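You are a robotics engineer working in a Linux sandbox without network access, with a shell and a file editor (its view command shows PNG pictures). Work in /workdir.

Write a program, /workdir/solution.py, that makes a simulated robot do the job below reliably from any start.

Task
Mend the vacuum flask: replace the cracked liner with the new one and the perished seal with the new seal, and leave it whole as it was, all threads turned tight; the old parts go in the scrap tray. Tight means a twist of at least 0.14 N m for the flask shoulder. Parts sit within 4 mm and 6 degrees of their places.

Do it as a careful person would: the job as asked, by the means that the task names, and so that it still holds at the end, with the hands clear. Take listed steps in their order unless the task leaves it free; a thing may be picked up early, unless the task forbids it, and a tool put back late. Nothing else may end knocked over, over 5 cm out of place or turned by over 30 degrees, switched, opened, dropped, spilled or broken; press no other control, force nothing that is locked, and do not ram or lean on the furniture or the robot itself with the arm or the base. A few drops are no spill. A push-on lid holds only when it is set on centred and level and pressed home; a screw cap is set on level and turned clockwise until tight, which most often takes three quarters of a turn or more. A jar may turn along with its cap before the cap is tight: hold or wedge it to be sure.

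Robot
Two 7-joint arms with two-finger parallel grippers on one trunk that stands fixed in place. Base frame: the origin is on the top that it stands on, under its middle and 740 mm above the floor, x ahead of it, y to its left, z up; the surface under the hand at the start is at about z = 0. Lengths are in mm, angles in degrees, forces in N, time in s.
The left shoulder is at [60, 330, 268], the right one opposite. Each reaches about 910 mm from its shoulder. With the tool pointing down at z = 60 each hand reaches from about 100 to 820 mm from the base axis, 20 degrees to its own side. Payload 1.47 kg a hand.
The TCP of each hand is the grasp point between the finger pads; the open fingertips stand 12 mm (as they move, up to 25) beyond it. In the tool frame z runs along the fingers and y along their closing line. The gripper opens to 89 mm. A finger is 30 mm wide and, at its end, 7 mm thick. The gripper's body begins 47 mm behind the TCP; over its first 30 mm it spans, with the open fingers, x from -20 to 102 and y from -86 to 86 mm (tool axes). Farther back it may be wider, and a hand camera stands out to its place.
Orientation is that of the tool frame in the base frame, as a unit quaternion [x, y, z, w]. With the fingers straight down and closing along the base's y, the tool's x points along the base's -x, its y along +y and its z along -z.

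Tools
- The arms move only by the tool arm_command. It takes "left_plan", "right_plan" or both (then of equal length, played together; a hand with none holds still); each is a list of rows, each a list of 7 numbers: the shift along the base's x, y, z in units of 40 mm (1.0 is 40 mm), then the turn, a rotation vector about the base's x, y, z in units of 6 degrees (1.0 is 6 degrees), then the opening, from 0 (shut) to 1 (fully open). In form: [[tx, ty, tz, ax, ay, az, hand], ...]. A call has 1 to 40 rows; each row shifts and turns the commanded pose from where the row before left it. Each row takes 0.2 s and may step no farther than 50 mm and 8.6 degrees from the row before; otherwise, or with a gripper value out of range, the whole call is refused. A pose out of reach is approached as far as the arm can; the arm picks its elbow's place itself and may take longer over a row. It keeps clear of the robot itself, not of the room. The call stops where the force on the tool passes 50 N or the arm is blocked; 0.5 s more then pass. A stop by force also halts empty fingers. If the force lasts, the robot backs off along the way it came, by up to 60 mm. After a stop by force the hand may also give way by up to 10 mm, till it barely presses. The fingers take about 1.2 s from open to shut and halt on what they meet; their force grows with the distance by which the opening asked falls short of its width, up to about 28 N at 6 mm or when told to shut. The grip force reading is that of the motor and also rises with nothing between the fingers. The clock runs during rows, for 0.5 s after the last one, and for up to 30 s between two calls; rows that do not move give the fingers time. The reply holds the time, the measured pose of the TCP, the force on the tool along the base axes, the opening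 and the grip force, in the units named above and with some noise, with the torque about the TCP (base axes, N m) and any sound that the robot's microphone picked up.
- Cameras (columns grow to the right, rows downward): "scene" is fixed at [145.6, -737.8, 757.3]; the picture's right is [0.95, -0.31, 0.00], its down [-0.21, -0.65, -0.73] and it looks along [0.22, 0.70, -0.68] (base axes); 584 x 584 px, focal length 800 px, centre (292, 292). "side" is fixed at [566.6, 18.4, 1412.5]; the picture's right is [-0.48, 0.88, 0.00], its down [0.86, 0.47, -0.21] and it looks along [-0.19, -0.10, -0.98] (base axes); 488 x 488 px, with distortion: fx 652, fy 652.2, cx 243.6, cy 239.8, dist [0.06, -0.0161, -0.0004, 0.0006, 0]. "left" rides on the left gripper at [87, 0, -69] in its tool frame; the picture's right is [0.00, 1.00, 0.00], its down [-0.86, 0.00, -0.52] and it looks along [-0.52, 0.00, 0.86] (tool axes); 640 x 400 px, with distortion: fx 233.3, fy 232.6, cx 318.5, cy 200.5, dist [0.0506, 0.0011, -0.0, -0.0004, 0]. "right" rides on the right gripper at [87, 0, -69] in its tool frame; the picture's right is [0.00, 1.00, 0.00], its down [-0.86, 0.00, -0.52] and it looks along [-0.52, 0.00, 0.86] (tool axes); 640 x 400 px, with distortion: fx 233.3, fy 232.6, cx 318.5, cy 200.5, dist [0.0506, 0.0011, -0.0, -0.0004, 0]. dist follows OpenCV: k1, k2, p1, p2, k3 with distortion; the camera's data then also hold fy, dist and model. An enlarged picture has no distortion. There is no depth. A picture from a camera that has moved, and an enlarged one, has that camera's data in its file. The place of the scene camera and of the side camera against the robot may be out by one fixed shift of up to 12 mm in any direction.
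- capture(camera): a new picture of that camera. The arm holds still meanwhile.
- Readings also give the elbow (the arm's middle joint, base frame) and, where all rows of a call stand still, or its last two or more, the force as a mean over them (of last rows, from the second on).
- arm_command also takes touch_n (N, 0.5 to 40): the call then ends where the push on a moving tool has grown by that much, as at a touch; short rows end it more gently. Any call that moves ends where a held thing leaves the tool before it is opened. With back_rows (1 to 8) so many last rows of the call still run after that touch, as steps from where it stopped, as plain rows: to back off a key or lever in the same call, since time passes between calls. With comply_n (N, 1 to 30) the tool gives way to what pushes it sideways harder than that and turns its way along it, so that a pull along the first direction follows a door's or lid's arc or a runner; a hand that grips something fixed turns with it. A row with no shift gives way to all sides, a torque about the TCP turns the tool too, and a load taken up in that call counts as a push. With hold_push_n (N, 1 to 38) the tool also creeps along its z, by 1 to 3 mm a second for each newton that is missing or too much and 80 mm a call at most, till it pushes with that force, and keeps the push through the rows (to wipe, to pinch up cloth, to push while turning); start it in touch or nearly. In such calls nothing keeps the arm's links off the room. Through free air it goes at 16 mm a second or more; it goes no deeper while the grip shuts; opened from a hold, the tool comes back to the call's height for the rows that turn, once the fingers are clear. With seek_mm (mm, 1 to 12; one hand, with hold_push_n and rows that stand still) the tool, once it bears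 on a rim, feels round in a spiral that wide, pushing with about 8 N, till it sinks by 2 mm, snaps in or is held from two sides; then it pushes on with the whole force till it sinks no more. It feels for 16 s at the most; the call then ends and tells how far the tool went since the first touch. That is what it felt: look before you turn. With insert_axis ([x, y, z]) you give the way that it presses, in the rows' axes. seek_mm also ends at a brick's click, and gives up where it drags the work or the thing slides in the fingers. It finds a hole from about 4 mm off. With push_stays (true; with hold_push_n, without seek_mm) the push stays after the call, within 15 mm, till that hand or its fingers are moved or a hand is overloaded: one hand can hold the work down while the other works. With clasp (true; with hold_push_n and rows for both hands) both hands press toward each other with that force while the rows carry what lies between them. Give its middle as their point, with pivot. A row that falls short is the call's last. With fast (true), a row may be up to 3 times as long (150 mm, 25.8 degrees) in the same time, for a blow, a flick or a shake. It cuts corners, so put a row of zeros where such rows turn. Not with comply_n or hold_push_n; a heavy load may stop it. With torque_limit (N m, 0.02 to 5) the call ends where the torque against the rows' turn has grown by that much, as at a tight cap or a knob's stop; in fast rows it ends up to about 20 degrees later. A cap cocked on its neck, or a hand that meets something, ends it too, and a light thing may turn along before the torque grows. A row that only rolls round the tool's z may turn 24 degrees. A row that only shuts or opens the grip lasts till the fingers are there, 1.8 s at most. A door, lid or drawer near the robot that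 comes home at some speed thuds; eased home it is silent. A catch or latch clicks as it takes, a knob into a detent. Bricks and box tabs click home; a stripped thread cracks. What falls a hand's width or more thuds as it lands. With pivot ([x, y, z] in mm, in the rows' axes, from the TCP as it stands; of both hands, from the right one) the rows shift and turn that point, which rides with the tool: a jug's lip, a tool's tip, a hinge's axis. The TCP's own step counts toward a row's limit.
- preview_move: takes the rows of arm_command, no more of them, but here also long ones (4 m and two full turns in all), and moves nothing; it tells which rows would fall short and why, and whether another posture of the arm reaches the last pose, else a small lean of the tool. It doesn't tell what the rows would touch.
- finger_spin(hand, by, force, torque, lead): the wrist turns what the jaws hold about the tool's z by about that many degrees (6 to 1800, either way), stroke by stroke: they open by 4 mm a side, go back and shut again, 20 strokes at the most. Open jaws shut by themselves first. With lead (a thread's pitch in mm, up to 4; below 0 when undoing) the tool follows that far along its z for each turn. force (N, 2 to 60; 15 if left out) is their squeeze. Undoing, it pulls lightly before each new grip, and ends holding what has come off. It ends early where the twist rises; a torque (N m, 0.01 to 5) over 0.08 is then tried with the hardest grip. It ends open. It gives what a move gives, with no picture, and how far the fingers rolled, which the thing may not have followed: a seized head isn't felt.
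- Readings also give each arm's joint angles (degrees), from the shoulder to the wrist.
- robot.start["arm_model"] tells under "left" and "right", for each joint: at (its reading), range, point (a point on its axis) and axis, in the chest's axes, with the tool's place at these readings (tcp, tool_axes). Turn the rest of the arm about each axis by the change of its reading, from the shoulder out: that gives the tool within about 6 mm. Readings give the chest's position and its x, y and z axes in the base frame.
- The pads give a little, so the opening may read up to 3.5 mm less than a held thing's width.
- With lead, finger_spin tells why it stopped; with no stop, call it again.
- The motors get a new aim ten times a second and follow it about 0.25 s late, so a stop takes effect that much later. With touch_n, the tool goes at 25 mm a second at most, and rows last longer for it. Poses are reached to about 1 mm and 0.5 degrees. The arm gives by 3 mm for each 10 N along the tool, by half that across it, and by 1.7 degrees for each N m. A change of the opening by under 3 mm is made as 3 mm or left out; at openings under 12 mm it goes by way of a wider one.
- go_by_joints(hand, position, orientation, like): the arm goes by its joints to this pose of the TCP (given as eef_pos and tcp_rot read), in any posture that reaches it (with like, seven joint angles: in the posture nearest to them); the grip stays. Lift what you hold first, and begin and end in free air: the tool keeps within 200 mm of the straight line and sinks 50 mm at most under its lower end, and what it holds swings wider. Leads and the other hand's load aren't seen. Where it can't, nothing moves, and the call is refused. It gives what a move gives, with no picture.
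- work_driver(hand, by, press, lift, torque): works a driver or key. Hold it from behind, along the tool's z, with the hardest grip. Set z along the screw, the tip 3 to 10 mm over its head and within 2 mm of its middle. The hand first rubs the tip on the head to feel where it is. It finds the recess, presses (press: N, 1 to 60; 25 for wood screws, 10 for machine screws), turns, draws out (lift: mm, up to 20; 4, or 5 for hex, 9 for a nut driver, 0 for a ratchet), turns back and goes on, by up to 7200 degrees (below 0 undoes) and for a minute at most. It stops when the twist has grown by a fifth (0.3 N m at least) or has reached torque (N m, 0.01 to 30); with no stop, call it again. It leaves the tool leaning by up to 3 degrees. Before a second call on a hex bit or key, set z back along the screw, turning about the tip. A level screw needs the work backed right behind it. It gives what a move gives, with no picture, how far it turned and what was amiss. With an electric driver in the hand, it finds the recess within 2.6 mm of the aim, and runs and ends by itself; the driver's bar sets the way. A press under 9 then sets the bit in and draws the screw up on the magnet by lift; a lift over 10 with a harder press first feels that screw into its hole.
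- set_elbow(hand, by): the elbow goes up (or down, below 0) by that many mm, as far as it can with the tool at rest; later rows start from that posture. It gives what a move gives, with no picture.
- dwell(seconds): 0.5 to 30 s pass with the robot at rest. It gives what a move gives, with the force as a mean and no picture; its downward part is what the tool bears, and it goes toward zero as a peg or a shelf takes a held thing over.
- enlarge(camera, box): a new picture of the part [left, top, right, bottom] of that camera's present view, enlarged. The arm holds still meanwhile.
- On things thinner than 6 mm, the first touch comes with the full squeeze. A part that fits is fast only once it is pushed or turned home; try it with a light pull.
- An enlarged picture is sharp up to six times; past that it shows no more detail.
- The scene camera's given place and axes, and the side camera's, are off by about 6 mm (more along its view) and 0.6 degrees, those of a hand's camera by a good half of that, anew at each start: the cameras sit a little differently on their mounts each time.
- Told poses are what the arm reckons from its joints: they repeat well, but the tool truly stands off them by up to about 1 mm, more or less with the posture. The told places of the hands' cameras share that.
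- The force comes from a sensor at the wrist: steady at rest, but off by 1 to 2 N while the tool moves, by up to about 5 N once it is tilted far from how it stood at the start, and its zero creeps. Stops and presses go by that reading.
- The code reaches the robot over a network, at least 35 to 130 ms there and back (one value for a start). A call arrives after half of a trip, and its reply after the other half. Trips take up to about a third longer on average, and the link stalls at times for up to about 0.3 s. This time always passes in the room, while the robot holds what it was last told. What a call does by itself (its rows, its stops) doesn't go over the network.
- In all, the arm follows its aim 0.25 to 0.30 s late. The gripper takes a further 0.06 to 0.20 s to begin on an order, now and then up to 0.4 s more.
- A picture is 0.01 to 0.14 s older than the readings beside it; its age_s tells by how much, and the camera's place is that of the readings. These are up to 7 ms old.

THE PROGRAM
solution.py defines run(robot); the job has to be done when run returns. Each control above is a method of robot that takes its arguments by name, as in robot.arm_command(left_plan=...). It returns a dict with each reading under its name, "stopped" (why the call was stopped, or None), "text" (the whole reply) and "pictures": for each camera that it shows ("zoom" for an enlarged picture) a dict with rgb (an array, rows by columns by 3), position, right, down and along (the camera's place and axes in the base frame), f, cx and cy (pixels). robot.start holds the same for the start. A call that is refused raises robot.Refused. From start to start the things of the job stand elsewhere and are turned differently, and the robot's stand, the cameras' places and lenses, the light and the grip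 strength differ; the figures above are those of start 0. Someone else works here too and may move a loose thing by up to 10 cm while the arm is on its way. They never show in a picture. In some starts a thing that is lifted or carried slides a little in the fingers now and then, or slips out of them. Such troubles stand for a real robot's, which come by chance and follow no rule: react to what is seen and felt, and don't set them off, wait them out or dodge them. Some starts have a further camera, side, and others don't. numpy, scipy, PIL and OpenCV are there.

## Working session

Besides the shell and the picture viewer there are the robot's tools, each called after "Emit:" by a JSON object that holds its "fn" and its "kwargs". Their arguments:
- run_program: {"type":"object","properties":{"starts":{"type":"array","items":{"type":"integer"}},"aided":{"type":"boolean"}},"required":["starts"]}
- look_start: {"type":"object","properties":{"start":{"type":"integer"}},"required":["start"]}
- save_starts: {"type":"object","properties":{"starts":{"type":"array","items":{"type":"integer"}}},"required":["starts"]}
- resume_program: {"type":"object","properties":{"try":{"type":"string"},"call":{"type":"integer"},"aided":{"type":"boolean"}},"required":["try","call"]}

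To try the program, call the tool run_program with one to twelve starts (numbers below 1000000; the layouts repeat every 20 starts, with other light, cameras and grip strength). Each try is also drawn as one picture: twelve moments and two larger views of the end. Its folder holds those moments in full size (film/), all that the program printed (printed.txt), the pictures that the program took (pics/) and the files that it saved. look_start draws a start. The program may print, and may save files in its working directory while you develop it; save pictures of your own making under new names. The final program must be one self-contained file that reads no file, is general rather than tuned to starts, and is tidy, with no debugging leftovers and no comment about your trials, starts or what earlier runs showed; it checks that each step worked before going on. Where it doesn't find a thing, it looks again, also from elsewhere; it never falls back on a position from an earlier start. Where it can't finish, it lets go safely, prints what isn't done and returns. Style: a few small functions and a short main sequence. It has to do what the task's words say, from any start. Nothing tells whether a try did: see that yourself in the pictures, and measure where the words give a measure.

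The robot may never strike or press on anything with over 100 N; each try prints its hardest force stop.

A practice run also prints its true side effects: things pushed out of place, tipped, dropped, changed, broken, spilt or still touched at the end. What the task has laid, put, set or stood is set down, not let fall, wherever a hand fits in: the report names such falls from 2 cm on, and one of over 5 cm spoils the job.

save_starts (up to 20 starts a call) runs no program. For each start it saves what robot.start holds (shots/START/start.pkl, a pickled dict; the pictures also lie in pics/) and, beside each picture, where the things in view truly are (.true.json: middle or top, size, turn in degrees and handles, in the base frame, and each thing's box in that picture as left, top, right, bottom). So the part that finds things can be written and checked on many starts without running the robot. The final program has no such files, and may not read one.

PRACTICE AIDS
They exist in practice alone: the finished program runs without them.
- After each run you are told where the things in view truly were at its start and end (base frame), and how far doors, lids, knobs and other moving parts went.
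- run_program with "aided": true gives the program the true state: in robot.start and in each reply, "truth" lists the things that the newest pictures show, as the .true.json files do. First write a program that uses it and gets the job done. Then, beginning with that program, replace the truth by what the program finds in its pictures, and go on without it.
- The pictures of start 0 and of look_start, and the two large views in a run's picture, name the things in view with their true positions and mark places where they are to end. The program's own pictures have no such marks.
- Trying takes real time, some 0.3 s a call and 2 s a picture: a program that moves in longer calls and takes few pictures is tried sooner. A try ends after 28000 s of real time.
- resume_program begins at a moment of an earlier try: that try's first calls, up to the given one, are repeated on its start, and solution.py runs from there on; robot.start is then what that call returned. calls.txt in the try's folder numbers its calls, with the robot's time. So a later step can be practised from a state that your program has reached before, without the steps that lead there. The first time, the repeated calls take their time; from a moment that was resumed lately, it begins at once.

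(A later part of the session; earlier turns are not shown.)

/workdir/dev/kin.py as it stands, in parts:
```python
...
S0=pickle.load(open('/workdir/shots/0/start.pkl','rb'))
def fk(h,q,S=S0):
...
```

View /workdir/v/all_left.png

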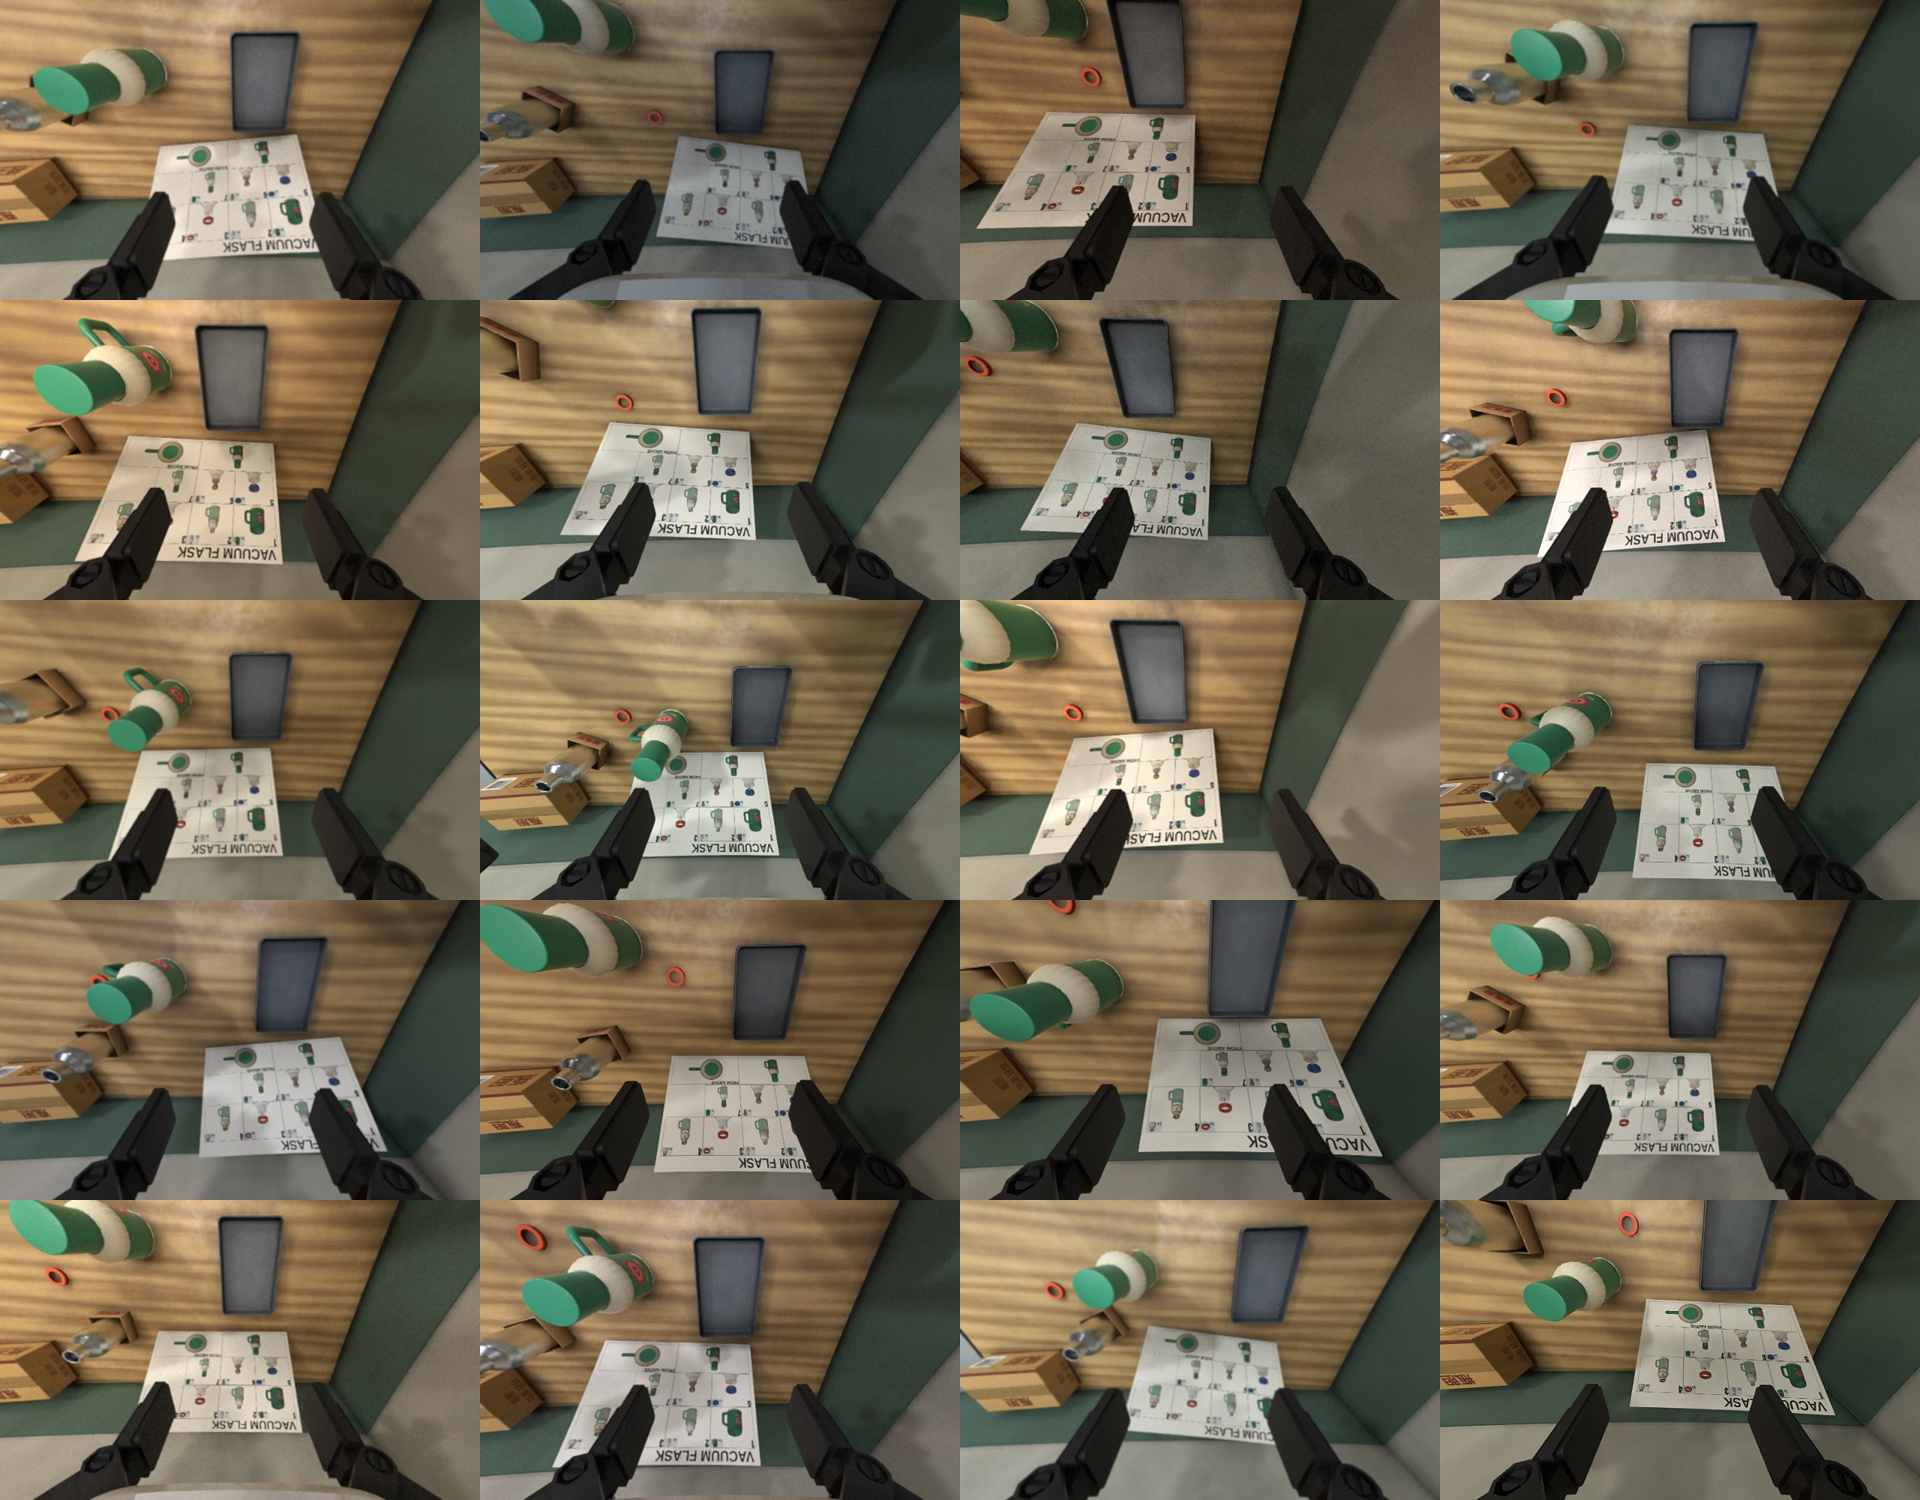

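```bash
cd /workdir; cat >> dev/kin.py <<'EOF'
def jac(h,q):
    P,A,t,R=fk(h,q)
    return np.r_[np.cross(A,t-P).T,A.T],t,R,P,A
def dls(h,q,p,Rt,W=np.ones(7),n=1,L=300.):
    q=np.array(q,float)
    for _ in range(n):
        J,t,R,P,A=jac(h,q)
        e=np.r_[(p-t)/L,Rot.from_matrix(Rt@R.T).as_rotvec()]
        J=J.copy(); J[:3]/=L; J=J*W
        q+=np.degrees(W*(J.T@np.linalg.solve(J@J.T+1e-6*np.eye(6),e)))
    return q
def downm(yaw): return (Rot.from_euler('z',yaw,degrees=True)*Rot.from_quat([0,1,0,0])).as_matrix()
def track(h,q,p1,yaw0,yaw1,n=40,W=np.ones(7)):
    p0=fk(h,q)[2]; out=[]
    for s in np.linspace(0,1,n+1)[1:]:
        q=dls(h,q,p0+(np.array(p1)-p0)*s,downm(yaw0+(yaw1-yaw0)*s),W,2); out.append(q)
    return np.array(out)
def ymax(q):
    P,A,t,R=fk('left',q); return P[3][1]+106*max(A[3][1],0)+30
EOF
cat > dev/t1.py <<'EOF'
import sys; sys.path.insert(0,'/workdir/dev')
from kin import *
q0=S0['arm_model']['left']['at']
q=track('left',q0,[348.6,-131.2,330],0,0)[-1]; print(q,'obs [55.0, 13.4, 3.6, 83.4, -0.9, 83.3, -121.4]')
q=track('left',[53.0, 13.2, 5.9, 83.9, -1.4, 83.0, -121.0],[200.3, 30.5, 329.4],0,0)[-1]; print(q,'obs [59.2, -28.9, 4.4, 127.2, 2.1, 81.6, -117.3]')
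q=track('left',[58.3, 15.4, 0.0, 102.6, -0.4, 61.5, -115.9],[348.6, -133.1, 200.0],6,294)[-1]; print(q,'obs [80.8, 16.6, -25.5, 102.6, 8.1, 61.8, 166.4]')
q=track('right',S0['arm_model']['right']['at'],[419.1, -400.6, 399.9],0,0)[-1]; print(q,'obs (via 250,-420) [72.1, -44.9, -49.4, 106.0, -33.6, 104.3, -156.6]')
q=track('right',S0['arm_model']['right']['at'],[249.6, -419.9, 400.2],0,0)[-1]; print(q,'obs [53.8, -67.8, -27.0, 123.2, -28.7, 118.9, -151.8]')
import pickle
for i in range(20):
    s=pickle.load(open(f'/workdir/shots/{i}/start.pkl','rb')); print(i,s['left_joint angles'],round(ymax(s['left_joint angles'])),s['right_joint angles'],s['left_tcp_rot'],s['right_tcp_rot'])
EOF
python3 dev/t1.py | cut -c1-220
```

```text
[  56.5   13.3    1.8   83.6   -0.4   83.1 -121.8] obs [55.0, 13.4, 3.6, 83.4, -0.9, 83.3, -121.4]
[  55.2  -29.2    7.4  127.3    3.6   81.7 -118.8] obs [59.2, -28.9, 4.4, 127.2, 2.1, 81.6, -117.3]
[ 87.8  18.5 -33.8 101.6  11.4  63.4 164.3] obs [80.8, 16.6, -25.5, 102.6, 8.1, 61.8, 166.4]
[  65.4  -39.9  -48.2  106.7  -29.2  100.9 -161.3] obs (via 250,-420) [72.1, -44.9, -49.4, 106.0, -33.6, 104.3, -156.6]
[  54.1  -67.9  -27.   123.2  -28.8  119.  -151.6] obs [53.8, -67.8, -27.0, 123.2, -28.7, 118.9, -151.8]
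0 [46.7, -13.9, -8.8, 100.3, -2.1, 93.5, -141.9] 463 [61.4, -46.4, -21.6, 116.3, -16.2, 107.3, -138.7] [0.0, 1.0, 0.0, 0.0] [0.001, 1.0, 0.0, 0.0]
1 [70.4, -30.5, -27.1, 103.1, -13.9, 104.3, -136.9] 541 [56.0, -20.2, -17.7, 109.4, -6.0, 90.0, -140.6] [0.0, 1.0, 0.002, 0.0] [0.0, 1.0, 0.0, 0.0]
2 [-48.0, -39.2, 22.4, 112.7, 14.4, 103.9, 153.3] 326 [48.0, -1.7, 5.0, 77.8, 0.1, 103.9, -127.1] [0.001, 1.0, 0.0, 0.0] [0.0, 1.0, 0.0, 0.001]
3 [33.3, -6.1, 6.2, 89.4, 0.7, 96.7, -140.4] 426 [67.9, -40.1, -26.5, 118.6, -16.9, 97.9, -135.5] [-0.001, 1.0, 0.0, -0.001] [-0.001, 1.0, 0.0, 0.001]
4 [68.2, -51.5, -33.3, 119.1, -26.6, 105.2, -141.6] 625 [37.4, -1.1, 6.9, 90.5, 0.1, 90.9, -135.7] [-0.002, 1.0, -0.001, 0.004] [0.0, 1.0, -0.001, -0.001]
5 [67.3, -41.5, -24.7, 112.7, -16.7, 105.4, -136.3] 582 [47.5, -13.4, -10.0, 94.4, -2.4, 98.8, -142.6] [0.0, 1.0, 0.0, 0.0] [0.0, 1.0, 0.0, 0.0]
6 [-58.5, -24.4, 19.7, 101.0, 8.2, 102.0, 141.3] 366 [48.8, -0.6, 4.9, 76.6, 0.1, 104.0, -126.3] [0.0, 1.0, 0.0, 0.0] [0.0, 1.0, 0.0, 0.0]
7 [50.2, -13.5, -11.7, 98.1, -2.9, 95.2, -141.2] 463 [69.4, -33.9, -26.4, 105.9, -14.8, 104.7, -136.8] [-0.003, 1.0, 0.001, 0.0] [-0.001, 1.0, 0.0, 0.0]
8 [54.5, -32.1, -18.5, 109.8, -9.8, 100.6, -143.3] 544 [34.7, -8.9, 3.0, 91.5, 0.5, 97.4, -142.3] [0.001, 1.0, -0.001, 0.001] [-0.001, 1.0, 0.0, 0.0]
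9 [75.2, -43.7, -27.3, 109.8, -19.7, 109.6, -132.1] 587 [36.9, -3.4, 5.1, 88.7, 0.3, 94.7, -138.1] [0.0, 1.0, 0.0, 0.0] [0.0, 1.0, 0.0, 0.0]
10 [-43.5, -21.2, 16.4, 105.1, 5.9, 95.2, 152.4] 401 [38.3, -0.6, 5.4, 85.4, 0.0, 95.2, -136.2] [-0.001, 1.0, 0.0, 0.0] [0.0, 1.0, 0.0, 0.0]
11 [39.2, -14.7, 7.9, 102.3, 2.0, 92.3, -133.1] 442 [71.9, -54.7, -33.2, 117.3, -28.4, 109.8, -139.4] [0.0, 1.0, 0.0, 0.0] [-0.001, 1.0, 0.001, 0.001]
12 [67.1, -20.9, -25.7, 102.0, -9.0, 97.0, -138.1] 501 [70.1, -29.5, -27.2, 103.2, -13.4, 103.2, -137.1] [-0.001, 1.0, 0.0, 0.0] [-0.001, 1.0, 0.0, 0.0]
13 [50.6, -29.6, -15.9, 113.2, -7.7, 95.4, -144.1] 531 [55.2, -17.2, -16.5, 101.6, -4.8, 95.0, -141.1] [0.0, 1.0, -0.001, 0.0] [0.0, 1.0, 0.0, -0.001]
14 [49.7, -16.1, -11.4, 108.7, -3.2, 87.1, -141.1] 473 [67.4, -32.7, -25.9, 110.6, -13.8, 99.1, -137.2] [0.0, 1.0, 0.0, 0.0] [-0.002, 1.0, 0.001, 0.0]
15 [58.6, -31.6, -20.6, 105.6, -10.9, 104.1, -141.9] 544 [56.0, -18.3, -17.2, 106.5, -5.3, 91.0, -140.4] [0.0, 1.0, 0.0, 0.001] [0.0, 1.0, 0.0, 0.0]
16 [83.7, -28.8, -43.7, 94.9, -20.2, 105.7, -142.0] 543 [69.8, -26.5, -27.6, 106.6, -12.0, 97.2, -136.8] [0.0, 1.0, -0.001, 0.0] [-0.001, 1.0, 0.0, 0.0]
17 [65.5, -43.3, -25.2, 121.0, -17.3, 99.1, -136.2] 590 [34.9, -4.5, 3.6, 79.7, 0.2, 104.8, -141.6] [-0.001, 1.0, 0.001, 0.0] [-0.001, 1.0, 0.0, 0.0]
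18 [34.1, -8.4, 3.1, 88.1, 0.5, 100.3, -142.7] 437 [69.9, -31.1, -27.0, 104.3, -13.9, 103.4, -137.0] [-0.001, 1.0, 0.0, 0.0] [0.0, 1.0, 0.001, 0.001]
19 [56.3, -15.9, -17.6, 95.7, -4.8, 99.5, -141.3] 477 [70.5, -24.3, -27.8, 100.6, -11.4, 101.1, -137.4] [-0.001, 1.0, 0.0, 0.0] [0.0, 1.0, -0.002, 0.0]
```

```bash
cd /workdir; ls; ls runs dev; cat dev/lib0.py; cat dev/kin.py; cat dev/show.sh; cat dev/mont.py
```

```text
dev
pics
runs
shots
solution.py
start0
v
dev:
e1.py
kin.py
lib0.py
mont.py
show.sh
t1.py

runs:
002_start0
003_start0
004_start0
005_start0
006_start0
007_start0
008_start0
009_start0
010_start0
011_start0
012_start0
013_start0
014_start0
015_start0
import numpy as np, cv2
from scipy.spatial.transform import Rotation as Rot
np.set_printoptions(precision=2,suppress=True,linewidth=160)
DOWN=Rot.from_quat([0,1,0,0])
def down(yaw): return Rot.from_euler('z',yaw,degrees=True)*DOWN
class B:
    def __init__(s,robot):
        s.r=robot; s.last=robot.start; s.truth={}; s.upd(robot.start)
        s.op={h:(1.0 if robot.start.get(h+'_width',89)>85 else 0.0) for h in('left','right')}
    def upd(s,r):
        if 'left_eef_pos' in r: s.last=r
        for t in r.get('truth') or []:
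            if 'centre' in t: s.truth[t['name']]=t
        return r
    def call(s,name,**k):
        return s.upd(getattr(s.r,name)(**k))
    def pos(s,h): return np.array(s.last[h+'_eef_pos'],float)
    def rot(s,h): return Rot.from_quat(s.last[h+'_tcp_rot'])
    def show(s,h,tag=''):
        r=s.last
        print(f"[{tag}] t={r['clock']} {h} p={r[h+'_eef_pos']} q={r[h+'_tcp_rot']} F={r.get(h+'_mean force',r[h+'_force'])} M={r[h+'_moment']} w={r[h+'_width']} g={r[h+'_grip_force']} j={r[h+'_joint angles']} stop={str(r['stopped'])[:70]}")
        extra=[l for l in r['text'].split('\n') if not l.startswith(('left_','right_','chest','clock','left joints','right joints','stopped in'))]
        if extra: print('      ',extra)
    def rows(s,h,p=None,R=None,op=None,step=40,astep=8,n=None):
        d=np.zeros(3) if p is None else np.array(p,float)-s.pos(h)
        a=np.zeros(3) if R is None else (R*s.rot(h).inv()).as_rotvec(degrees=True)
        if op is not None: s.op[h]=op
        n=n or max(1,int(np.ceil(max(np.linalg.norm(d)/step,np.linalg.norm(a)/astep))))
        return [list(d/n/40)+list(a/n/6)+[s.op[h]]]*n
    def move(s,h,p=None,R=None,op=None,step=40,astep=8,tail=0,tag='move',**k):
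        rows=s.rows(h,p,R,op,step,astep)+[[0]*6+[s.op[h]]]*tail
        while rows:
            r=s.call('arm_command',**{h+'_plan':rows[:40]},**k); rows=rows[40:]
            if r['stopped']: break
        s.show(h,tag); return r
    def by(s,h,d,**k): return s.move(h,s.pos(h)+np.array(d,float),**k)
    def grip(s,h,op,tag='grip'):
        s.op[h]=op
        r=s.call('arm_command',**{h+'_plan':[[0]*6+[op]]*3}); s.show(h,tag); return r
    def cap(s,c):
        r=s.call('capture',camera=c); return r['pictures'][c]
    def zoom(s,c,box):
        r=s.call('enlarge',camera=c,box=[int(b) for b in box]); return r['pictures']['zoom']
    def ptruth(s):
        for n,t in s.truth.items():
            if n not in('scrap tray','flask leaflet','liner carton'): print('   T',n,t['centre'],t['size'],'yaw',t['yaw'],'tilt',t['tilt'],t['foot_top_z'])
def aim(az,pitch):
    """tool z points toward azimuth az, pitch degrees below level; camera on top"""
    a,p=np.radians([az,pitch])
    z=np.array([np.cos(a)*np.cos(p),np.sin(a)*np.cos(p),-np.sin(p)])
    x=np.array([np.cos(a)*np.sin(p),np.sin(a)*np.sin(p),np.cos(p)])
    return Rot.from_matrix(np.c_[x,np.cross(z,x),z])
def proj(p,X):
    d=np.array(X,float)-p['position']
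    x=d@p['right']/(d@p['along']); y=d@p['down']/(d@p['along'])
    if 'dist' in p:
        k=p['dist']; r2=x*x+y*y; g=1+k[0]*r2+k[1]*r2*r2; x,y=x*g,y*g
    return np.array([p['cx']+p['f']*x,p['cy']+p.get('fy',p['f'])*y])
def zoom_at(b,cam,X,mm):
    p=b.cap(cam); u=proj(p,X); d=(np.array(X)-p['position'])@p['along']; w=mm*p['f']/d
    H,W=p['rgb'].shape[:2]; ww=w*W/H
    box=[max(0,u[0]-ww/2),max(0,u[1]-w/2),min(W,u[0]+ww/2),min(H,u[1]+w/2)]
    return b.zoom(cam,box)
def pt(b,*names):
    for n in names:
        t=b.truth.get(n)
        if t: print('   T',n,t['centre'],'yaw',t['yaw'],'tilt',t['tilt'],t['foot_top_z'])
def rel(b,h,d=(0,0,0),yaw=0,n=1,tail=0,tag='rel',**k):
    rows=[list(np.array(d)/n/40)+[0,0,yaw/n/6,b.op[h]]]*n+[[0]*6+[b.op[h]]]*tail
    r=b.call('arm_command',**{h+'_plan':rows},**k); b.show(h,tag); return r
import pickle, numpy as np
from scipy.spatial.transform import Rotation as Rot
np.set_printoptions(precision=1,suppress=True,linewidth=160)
S0=pickle.load(open('/workdir/shots/0/start.pkl','rb'))
def fk(h,q,S=S0):
    m=S['arm_model'][h]; R=np.eye(3); t=np.zeros(3); pts=[]; axs=[]
    for i in range(7):
        p=np.array(m['point'][i]); a=np.array(m['axis'][i]); a=a/np.linalg.norm(a)
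        pts.append(R@p+t); axs.append(R@a)
        Ri=Rot.from_rotvec(a*np.radians(q[i]-m['at'][i])).as_matrix()
        t=t+R@(p-Ri@p); R=R@Ri
    o=np.array(S['chest position'])
    return np.array(pts)+o,np.array(axs),R@np.array(m['tcp'])+t+o,R@np.array(m['tool_axes']).T
def ray(p,u,v):
    x=(u-p['cx'])/p['f']; y=(v-p['cy'])/p.get('fy',p['f'])
    if 'dist' in p:
        k=p['dist']; x0,y0=x,y
        for _ in range(20):
            r2=x*x+y*y; g=1+k[0]*r2+k[1]*r2*r2; x,y=x0/g,y0/g
    return x*p['right']+y*p['down']+p['along']
def onz(p,u,v,z):
    d=ray(p,u,v); return p['position']+d*(z-p['position'][2])/d[2]
if __name__=='__main__':
    for q in ([27.5,-30.7,6.3,138.6,3.3,72.3,-149.2],[21.6,-32.7,6.8,153.4,3.8,59.7,-156.1],[22.6,-38.7,12.7,132.8,7.4,85.9,-149.6],[13.1,-44.6,7.2,163.4,74.1,60.9,-114.6],[46.7,-13.9,-8.8,100.3,-2.1,93.5,-141.9],[59.2,-28.9,4.4,127.2,2.1,81.6,-117.3]):
        P,A,t,R=fk('left',q); print('elbow',P[3],'axis',(A[3]*100),'wrist',P[5],'tcp',t)
    p=S0['pictures']['left']
    print(onz(p,575,2,0),onz(p,462,255,0))
    p=S0['pictures']['scene']
    print(onz(p,55,152,0),onz(p,250,122,0))
def jac(h,q):
    P,A,t,R=fk(h,q)
    return np.r_[np.cross(A,t-P).T,A.T],t,R,P,A
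def dls(h,q,p,Rt,W=np.ones(7),n=1,L=300.):
    q=np.array(q,float)
    for _ in range(n):
        J,t,R,P,A=jac(h,q)
        e=np.r_[(p-t)/L,Rot.from_matrix(Rt@R.T).as_rotvec()]
        J=J.copy(); J[:3]/=L; J=J*W
        q+=np.degrees(W*(J.T@np.linalg.solve(J@J.T+1e-6*np.eye(6),e)))
    return q
def downm(yaw): return (Rot.from_euler('z',yaw,degrees=True)*Rot.from_quat([0,1,0,0])).as_matrix()
def track(h,q,p1,yaw0,yaw1,n=40,W=np.ones(7)):
    p0=fk(h,q)[2]; out=[]
    for s in np.linspace(0,1,n+1)[1:]:
        q=dls(h,q,p0+(np.array(p1)-p0)*s,downm(yaw0+(yaw1-yaw0)*s),W,2); out.append(q)
    return np.array(out)
def ymax(q):
    P,A,t,R=fk('left',q); return P[3][1]+106*max(A[3][1],0)+30
#!/bin/bash
# show.sh [rundir] : printed text, montage of the non-start pictures
d=${1:-$(ls -d /workdir/runs/* | tail -1)}
echo $d
grep -v "^ *\[\"\(left\|right\) joints allow a turn about the tool's z of: [^\"]*\"\]$" $d/printed.txt | cut -c1-${W:-330}
tail -1 $d/calls.txt
import sys,glob
from PIL import Image, ImageDraw
# usage: mont.py out cols height files...
out=sys.argv[1]; cols=int(sys.argv[2]); H=int(sys.argv[3]); fs=sys.argv[4:]
ims=[]
for f in fs:
    m=Image.open(f).convert('RGB'); m=m.resize((int(m.width*H/m.height),H),Image.LANCZOS)
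    ImageDraw.Draw(m).text((3,3),'/'.join(f.split('/')[-3:]).replace('/pics',''),fill=(255,255,0)); ims.append(m)
rows=[ims[i:i+cols] for i in range(0,len(ims),cols)]
W=max(sum(m.width for m in r) for r in rows)
M=Image.new('RGB',(W,H*len(rows)))
for j,r in enumerate(rows):
    x=0
    for m in r: M.paste(m,(x,j*H)); x+=m.width
M.save(out)
```

```bash
cd /workdir; cat dev/e1.py; cat shots/0/pics/*left.true.json | head -120; ls shots/0 shots/0/pics
```

```text
def run(robot):
    b=B(robot); h='left'
    c=np.array([347,-133,0.])
    b.grip(h,0.6)
    b.move(h,[c[0],c[1],200],tail=2); b.move(h,[c[0],c[1],200],tail=2)
    b.grip(h,42.5/88.8)
    rel(b,h,[0,0,26],n=6,tail=1); b.cap(h); pt(b,'perished seal')
    b.grip(h,36/88.8); b.call('dwell',seconds=1); b.show(h)
    rel(b,h,[0,0,50],n=2)
    b.move(h,[320,190,270]); b.cap(h); pt(b,'perished seal')
    b.move(h,[320,190,45]); b.by(h,[0,0,-25],touch_n=2,step=5);  b.cap(h); pt(b,'perished seal')
    b.grip(h,0.6); b.by(h,[0,0,100],tail=1); zoom_at(b,h,[320,190,10],150); b.by(h,[0,0,140])
    b.move(h,[c[0],c[1],280],tail=2); zoom_at(b,h,c+[0,0,190],130)
    b.move(h,[c[0],c[1],192],tail=2); b.grip(h,0)
    rel(b,h,[0,0,140],n=7,tail=2); b.cap(h); pt(b,'cracked liner','flask body')
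    zoom_at(b,'right',c+[0,0,200],250)
    b.move(h,[410,130,335]); b.move(h,[410,130,200]); b.by(h,[0,0,-25],touch_n=3,step=5)
    b.grip(h,0.7); b.cap(h); pt(b,'cracked liner'); b.by(h,[0,0,100],tail=1); b.cap(h); pt(b,'cracked liner')
    b.move(h,[c[0],c[1],280],tail=2); zoom_at(b,h,c+[0,0,130],130)
    b.move(h,[250,250,350])
    h='right'
    L=np.array([419,-347,0.])
    b.move(h,[L[0],L[1],350],down(0)); b.move(h,[L[0],L[1],280],down(0),tail=2); zoom_at(b,h,L+[0,0,185],130)
    b.move(h,[L[0],L[1],186],op=0.7,tail=2); b.grip(h,0)
    rel(b,h,[0,0,150],n=7,tail=2); b.cap(h); pt(b,'new liner','liner carton','flask body')
    b.move(h,[c[0],c[1],335],tail=2); b.move(h,[c[0],c[1],335],tail=2);b.cap(h); pt(b,'new liner','flask body')
    b.move('left',[300,60,260],aim(-80,25),tail=2); zoom_at(b,'left',c+[0,0,200],250)
{"time_s": 0.0, "things": [{"name": "flask body", "centre": [357.0, -154.0, 68.0], "size": [146.0, 95.0, 135.0], "yaw": -68.0, "tilt": 0, "foot_top_z": [0.0, 135.0], "handles": [[381.0, -213.0, 74.0]], "box": [151, 63, 224, 131]}, {"name": "new liner", "centre": [419.0, -347.0, 96.0], "size": [78.0, 78.0, 185.0], "yaw": -122.0, "tilt": 0, "foot_top_z": [4.0, 189.0], "box": [-28, 112, 98, 181]}, {"name": "new seal", "centre": [169.0, -246.0, 6.0], "size": [44.0, 44.0, 12.0], "yaw": 30.0, "tilt": 0, "foot_top_z": [0.0, 12.0]}, {"name": "flask cover", "centre": [348.0, -131.0, 207.0], "size": [59.0, 59.0, 72.0], "yaw": -68.0, "tilt": 0, "foot_top_z": [171.0, 243.0], "box": [43, 80, 162, 154]}, {"name": "flask shoulder", "centre": [348.0, -131.0, 166.0], "size": [94.0, 94.0, 86.0], "yaw": -68.0, "tilt": 0, "foot_top_z": [123.0, 209.0], "box": [106, 63, 195, 142]}, {"name": "scrap tray", "top": [383.0, 150.0, 4.0], "size": [142.0, 222.0], "yaw": 90.0}, {"name":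 "scrap tray", "centre": [383.0, 150.0, 18.0], "size": [150.0, 230.0, 35.0], "yaw": -90.0, "tilt": 0, "foot_top_z": [0.0, 35.0], "box": [306, 41, 401, 176]}, {"name": "flask leaflet", "centre": [637.0, 69.0, 133.0], "size": [420.0, 193.0, 265.0], "yaw": -84.0, "tilt": 0, "foot_top_z": [0.0, 265.0], "box": [197, 179, 426, 347]}, {"name": "liner carton", "centre": [419.0, -347.0, 25.0], "size": [90.0, 90.0, 50.0], "yaw": -122.0, "tilt": 0, "foot_top_z": [0.0, 50.0], "box": [37, 98, 120, 170]}]}shots/0:
pics
start.pkl

shots/0/pics:
000_left.json
000_left.png
000_left.true.json
000_right.json
000_right.png
000_right.true.json
000_scene.json
000_scene.png
000_scene.true.json
000_side.json
000_side.png
000_side.true.json
```

View /workdir/start0/pics/000_scene.png

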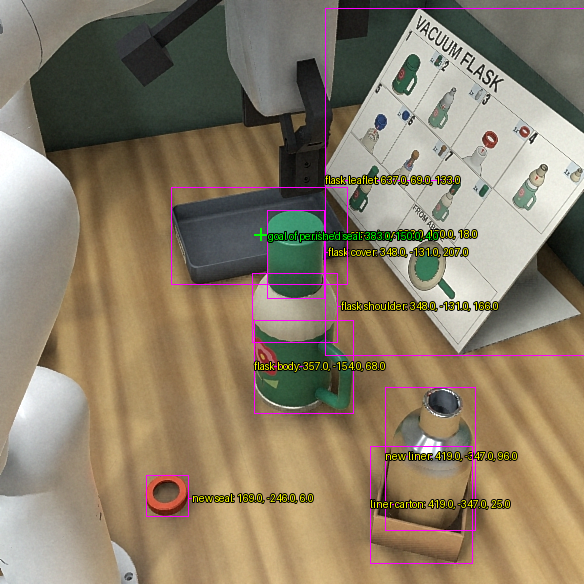

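```bash
cd /workdir; cat > dev/lay.py <<'E'
import json,glob,pickle,numpy as np
def lay(i):
    T={}
    for f in glob.glob(f'/workdir/shots/{i}/pics/*.true.json'):
        for t in json.load(open(f))['things']:
            if 'centre' in t: T[t['name']]=t
    return T
if __name__=='__main__':
    for i in range(20):
        T=lay(i); S=pickle.load(open(f'/workdir/shots/{i}/start.pkl','rb'))
        g=lambda n:(tuple(int(v) for v in T[n]['centre'][:2]),int(T[n]['yaw'])) if n in T else None
        print(i,'fl',g('flask shoulder'),'ln',g('new liner'),'se',g('new seal')[0] if g('new seal') else None,'tray',g('scrap tray'),'leaf',g('flask leaflet'),'L',np.round(S['left_eef_pos']).astype(int).tolist(),'R',np.round(S['right_eef_pos']).astype(int).tolist(),[k for k in T if k not in('flask shoulder','new liner','new seal','scrap tray','flask leaflet','flask body','flask cover','liner carton')])
E
python3 dev/lay.py; python3 -c "
import pickle,pprint
S=pickle.load(open('/workdir/shots/0/start.pkl','rb'))
pprint.pprint(S['arm_model'],width=200); print(S['text']); print(S.keys())"
```

```text
0 fl ((348, -131), -68) ln ((419, -347), -122) se (169, -246) tray ((383, 150), -90) leaf ((637, 69), -84) L [379, 98, 416] R [292, -262, 432] []
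1 fl ((231, -65), -86) ln ((427, -298), -123) se (451, -11) tray None leaf None L [343, 188, 454] R [371, -125, 390] []
2 fl ((198, 70), -130) ln ((327, -299), -99) se (323, 84) tray ((283, 250), -90) leaf None L [334, 365, 434] R [321, 16, 473] []
3 fl ((324, -131), -90) ln ((389, -311), -119) se (534, -229) tray ((383, 150), -90) leaf ((630, 102), -94) L [387, 54, 435] R [329, -212, 397] []
4 fl ((304, 108), -149) ln ((475, -156), -82) se (188, -211) tray ((333, 300), -90) leaf ((587, 203), -93) L [339, 315, 397] R [391, -6, 396] []
5 fl ((121, -15), -96) ln ((255, -245), -117) se (370, -31) tray ((283, 250), -90) leaf ((543, 111), -95) L [314, 234, 435] R [376, -107, 447] []
6 fl ((239, 117), -106) ln ((332, -186), -92) se (325, -58) tray None leaf None L [350, 494, 455] R [320, 24, 473] []
7 fl ((249, -40), -69) ln ((497, -381), -103) se (424, -229) tray ((383, 150), -90) leaf ((634, -16), -83) L [379, 99, 426] R [335, -203, 450] []
8 fl ((377, 18), -145) ln ((368, -280), -68) se (426, -170) tray ((383, 250), -90) leaf None L [334, 203, 435] R [384, -75, 439] []
9 fl ((431, 96), -90) ln ((518, -179), -114) se (406, -49) tray None leaf None L [310, 239, 448] R [390, -30, 422] []
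10 fl ((298, 96), -48) ln ((474, -163), -120) se (476, 110) tray ((383, 350), -90) leaf ((635, 298), -85) L [394, 462, 421] R [392, -12, 423] []
11 fl ((387, -198), -94) ln ((519, -374), -52) se (393, -413) tray ((383, 150), -90) leaf None L [318, 35, 409] R [330, -325, 408] []
12 fl ((357, -56), -110) ln ((530, -273), -89) se (374, -228) tray ((383, 250), -90) leaf ((642, 239), -84) L [369, 133, 429] R [347, -182, 450] []
13 fl ((268, -32), -109) ln ((516, -141), -79) se (334, 80) tray ((383, 300), -90) leaf None L [345, 185, 410] R [373, -117, 422] []
14 fl ((375, -120), -39) ln ((391, -330), -80) se (233, -150) tray ((333, 200), -90) leaf ((560, 206), -90) L [378, 100, 377] R [343, -188, 422] []
15 fl ((262, -9), -65) ln ((420, -300), -127) se (315, -181) tray None leaf None L [333, 205, 454] R [374, -116, 398] []
16 fl ((309, -33), -105) ln ((546, -155), -89) se (408, -263) tray None leaf None L [405, 225, 459] R [359, -156, 422] []
17 fl ((297, 25), -154) ln ((439, -234), -73) se (230, -160) tray ((333, 250), -90) leaf ((574, 108), -92) L [318, 229, 394] R [385, -69, 480] []
18 fl ((359, -79), -89) ln ((510, -203), -65) se (415, -320) tray None leaf None L [383, 80, 456] R [343, -189, 450] []
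19 fl ((372, -82), -85) ln ((275, -258), -90) se (256, 4) tray None leaf ((530, 234), -92) L [373, 121, 450] R [360, -154, 447] []
{'left': {'at': [46.68, -13.94, -8.76, 100.3, -2.15, 93.48, -141.94],
          'axis': [[0.0, 0.0, -1.0], [0.7276, 0.686, 0.0], [0.1652, -0.1753, -0.9706], [0.6177, 0.7856, -0.0367], [-0.786, 0.6152, -0.0607], [0.6163, 0.7875, 0.0007], [-0.0005, -0.0005, 1.0]],
          'point': [[60.0, 330.0, 0.0], [60.0, 330.0, 0.0], [11.6, 381.4, 284.4], [51.9, 350.2, 296.9], [319.2, 144.6, 395.0], [319.2, 144.6, 395.0], [379.1, 97.8, 298.0]],
          'range': [[-175.0, 175.0], [-116.0, 118.0], [-175.0, 175.0], [-3.0, 181.0], [-175.0, 175.0], [-95.0, 178.0], [-175.0, 175.0]],
          'slides': [False, False, False, False, False, False, False],
          'tcp': [379.2, 97.9, 148.2],
          'tool_axes': [[-1.0, -0.0002, -0.0005], [-0.0002, 1.0, 0.0005], [0.0005, 0.0005, -1.0]]},
 'right': {'at': [61.36, -46.38, -21.58, 116.33, -16.22, 107.35, -138.73],
           'axis': [[0.0, 0.0, 1.0], [-0.8776, 0.4793, 0.0], [-0.347, -0.6354, 0.6898], [-0.6945, 0.6684, 0.2663], [0.7189, 0.6283, 0.2975], [-0.658, 0.753, -0.0004], [-0.0003, -0.0007, -1.0]],
           'point': [[60.0, -330.0, 0.0], [60.0, -330.0, 0.0], [-41.7, -516.2, 202.2], [-8.6, -495.9, 237.5], [235.2, -311.5, 410.4], [235.2, -311.5, 410.4], [292.4, -261.6, 313.4]],
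           'range': [[-175.0, 175.0], [-116.0, 118.0], [-175.0, 175.0], [-3.0, 181.0], [-175.0, 175.0], [-95.0, 178.0], [-175.0, 175.0]],
           'slides': [False, False, False, False, False, False, False],
           'tcp': [292.3, -261.7, 163.6],
           'tool_axes': [[-1.0, 0.0021, 0.0003], [0.0021, 1.0, -0.0007], [-0.0003, -0.0007, -1.0]]}}
clock: 0.0
left_eef_pos: [379.1, 98.2, 416.3]
left_tcp_rot: [0.0, 1.0, 0.0, 0.0]
left_force: [0.0, 0.0, 0.0]
left_moment: [0.0, 0.0, 0.0]
left_width: 88.8
left_grip_force: 0.0
left_joint angles: [46.7, -13.9, -8.8, 100.3, -2.1, 93.5, -141.9]
left_elbow: [52.0, 350.0, 565.0]
right_eef_pos: [292.3, -261.6, 431.6]
right_tcp_rot: [0.001, 1.0, 0.0, 0.0]
right_force: [0.0, 0.0, 0.0]
right_moment: [0.0, 0.0, 0.0]
right_width: 88.8
right_grip_force: 0.1
right_joint angles: [61.4, -46.4, -21.6, 116.3, -16.2, 107.3, -138.7]
right_elbow: [-8.0, -496.0, 504.9]
chest position: [0.1, -0.1, 268.1]
chest axes: [[1.0, 0.0004, 0.0], [-0.0004, 1.0, 0.0], [0.0, 0.0, 1.0]]
dict_keys(['stopped', 'text', 'clock', 'left_eef_pos', 'left_tcp_rot', 'left_force', 'left_moment', 'left_width', 'left_grip_force', 'left_joint angles', 'left_elbow', 'right_eef_pos', 'right_tcp_rot', 'right_force', 'right_moment', 'right_width', 'right_grip_force', 'right_joint angles', 'right_elbow', 'chest position', 'chest axes', 'pictures', 'arm_model'])
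```

```bash
cd /workdir; ls runs/015_start0 runs/015_start0/film; ls v | tail -50
```

```text
runs/015_start0:
calls.txt
film
film.png
pics
printed.txt
solution.py

runs/015_start0/film:
00_143s.png
01_152s.png
02_160s.png
03_173s.png
04_182s.png
05_196s.png
06_208s.png
07_221s.png
08_233s.png
09_247s.png
10_261s.png
11_266s.png
a.png
all_left.png
all_right.png
all_scene.png
all_side.png
```

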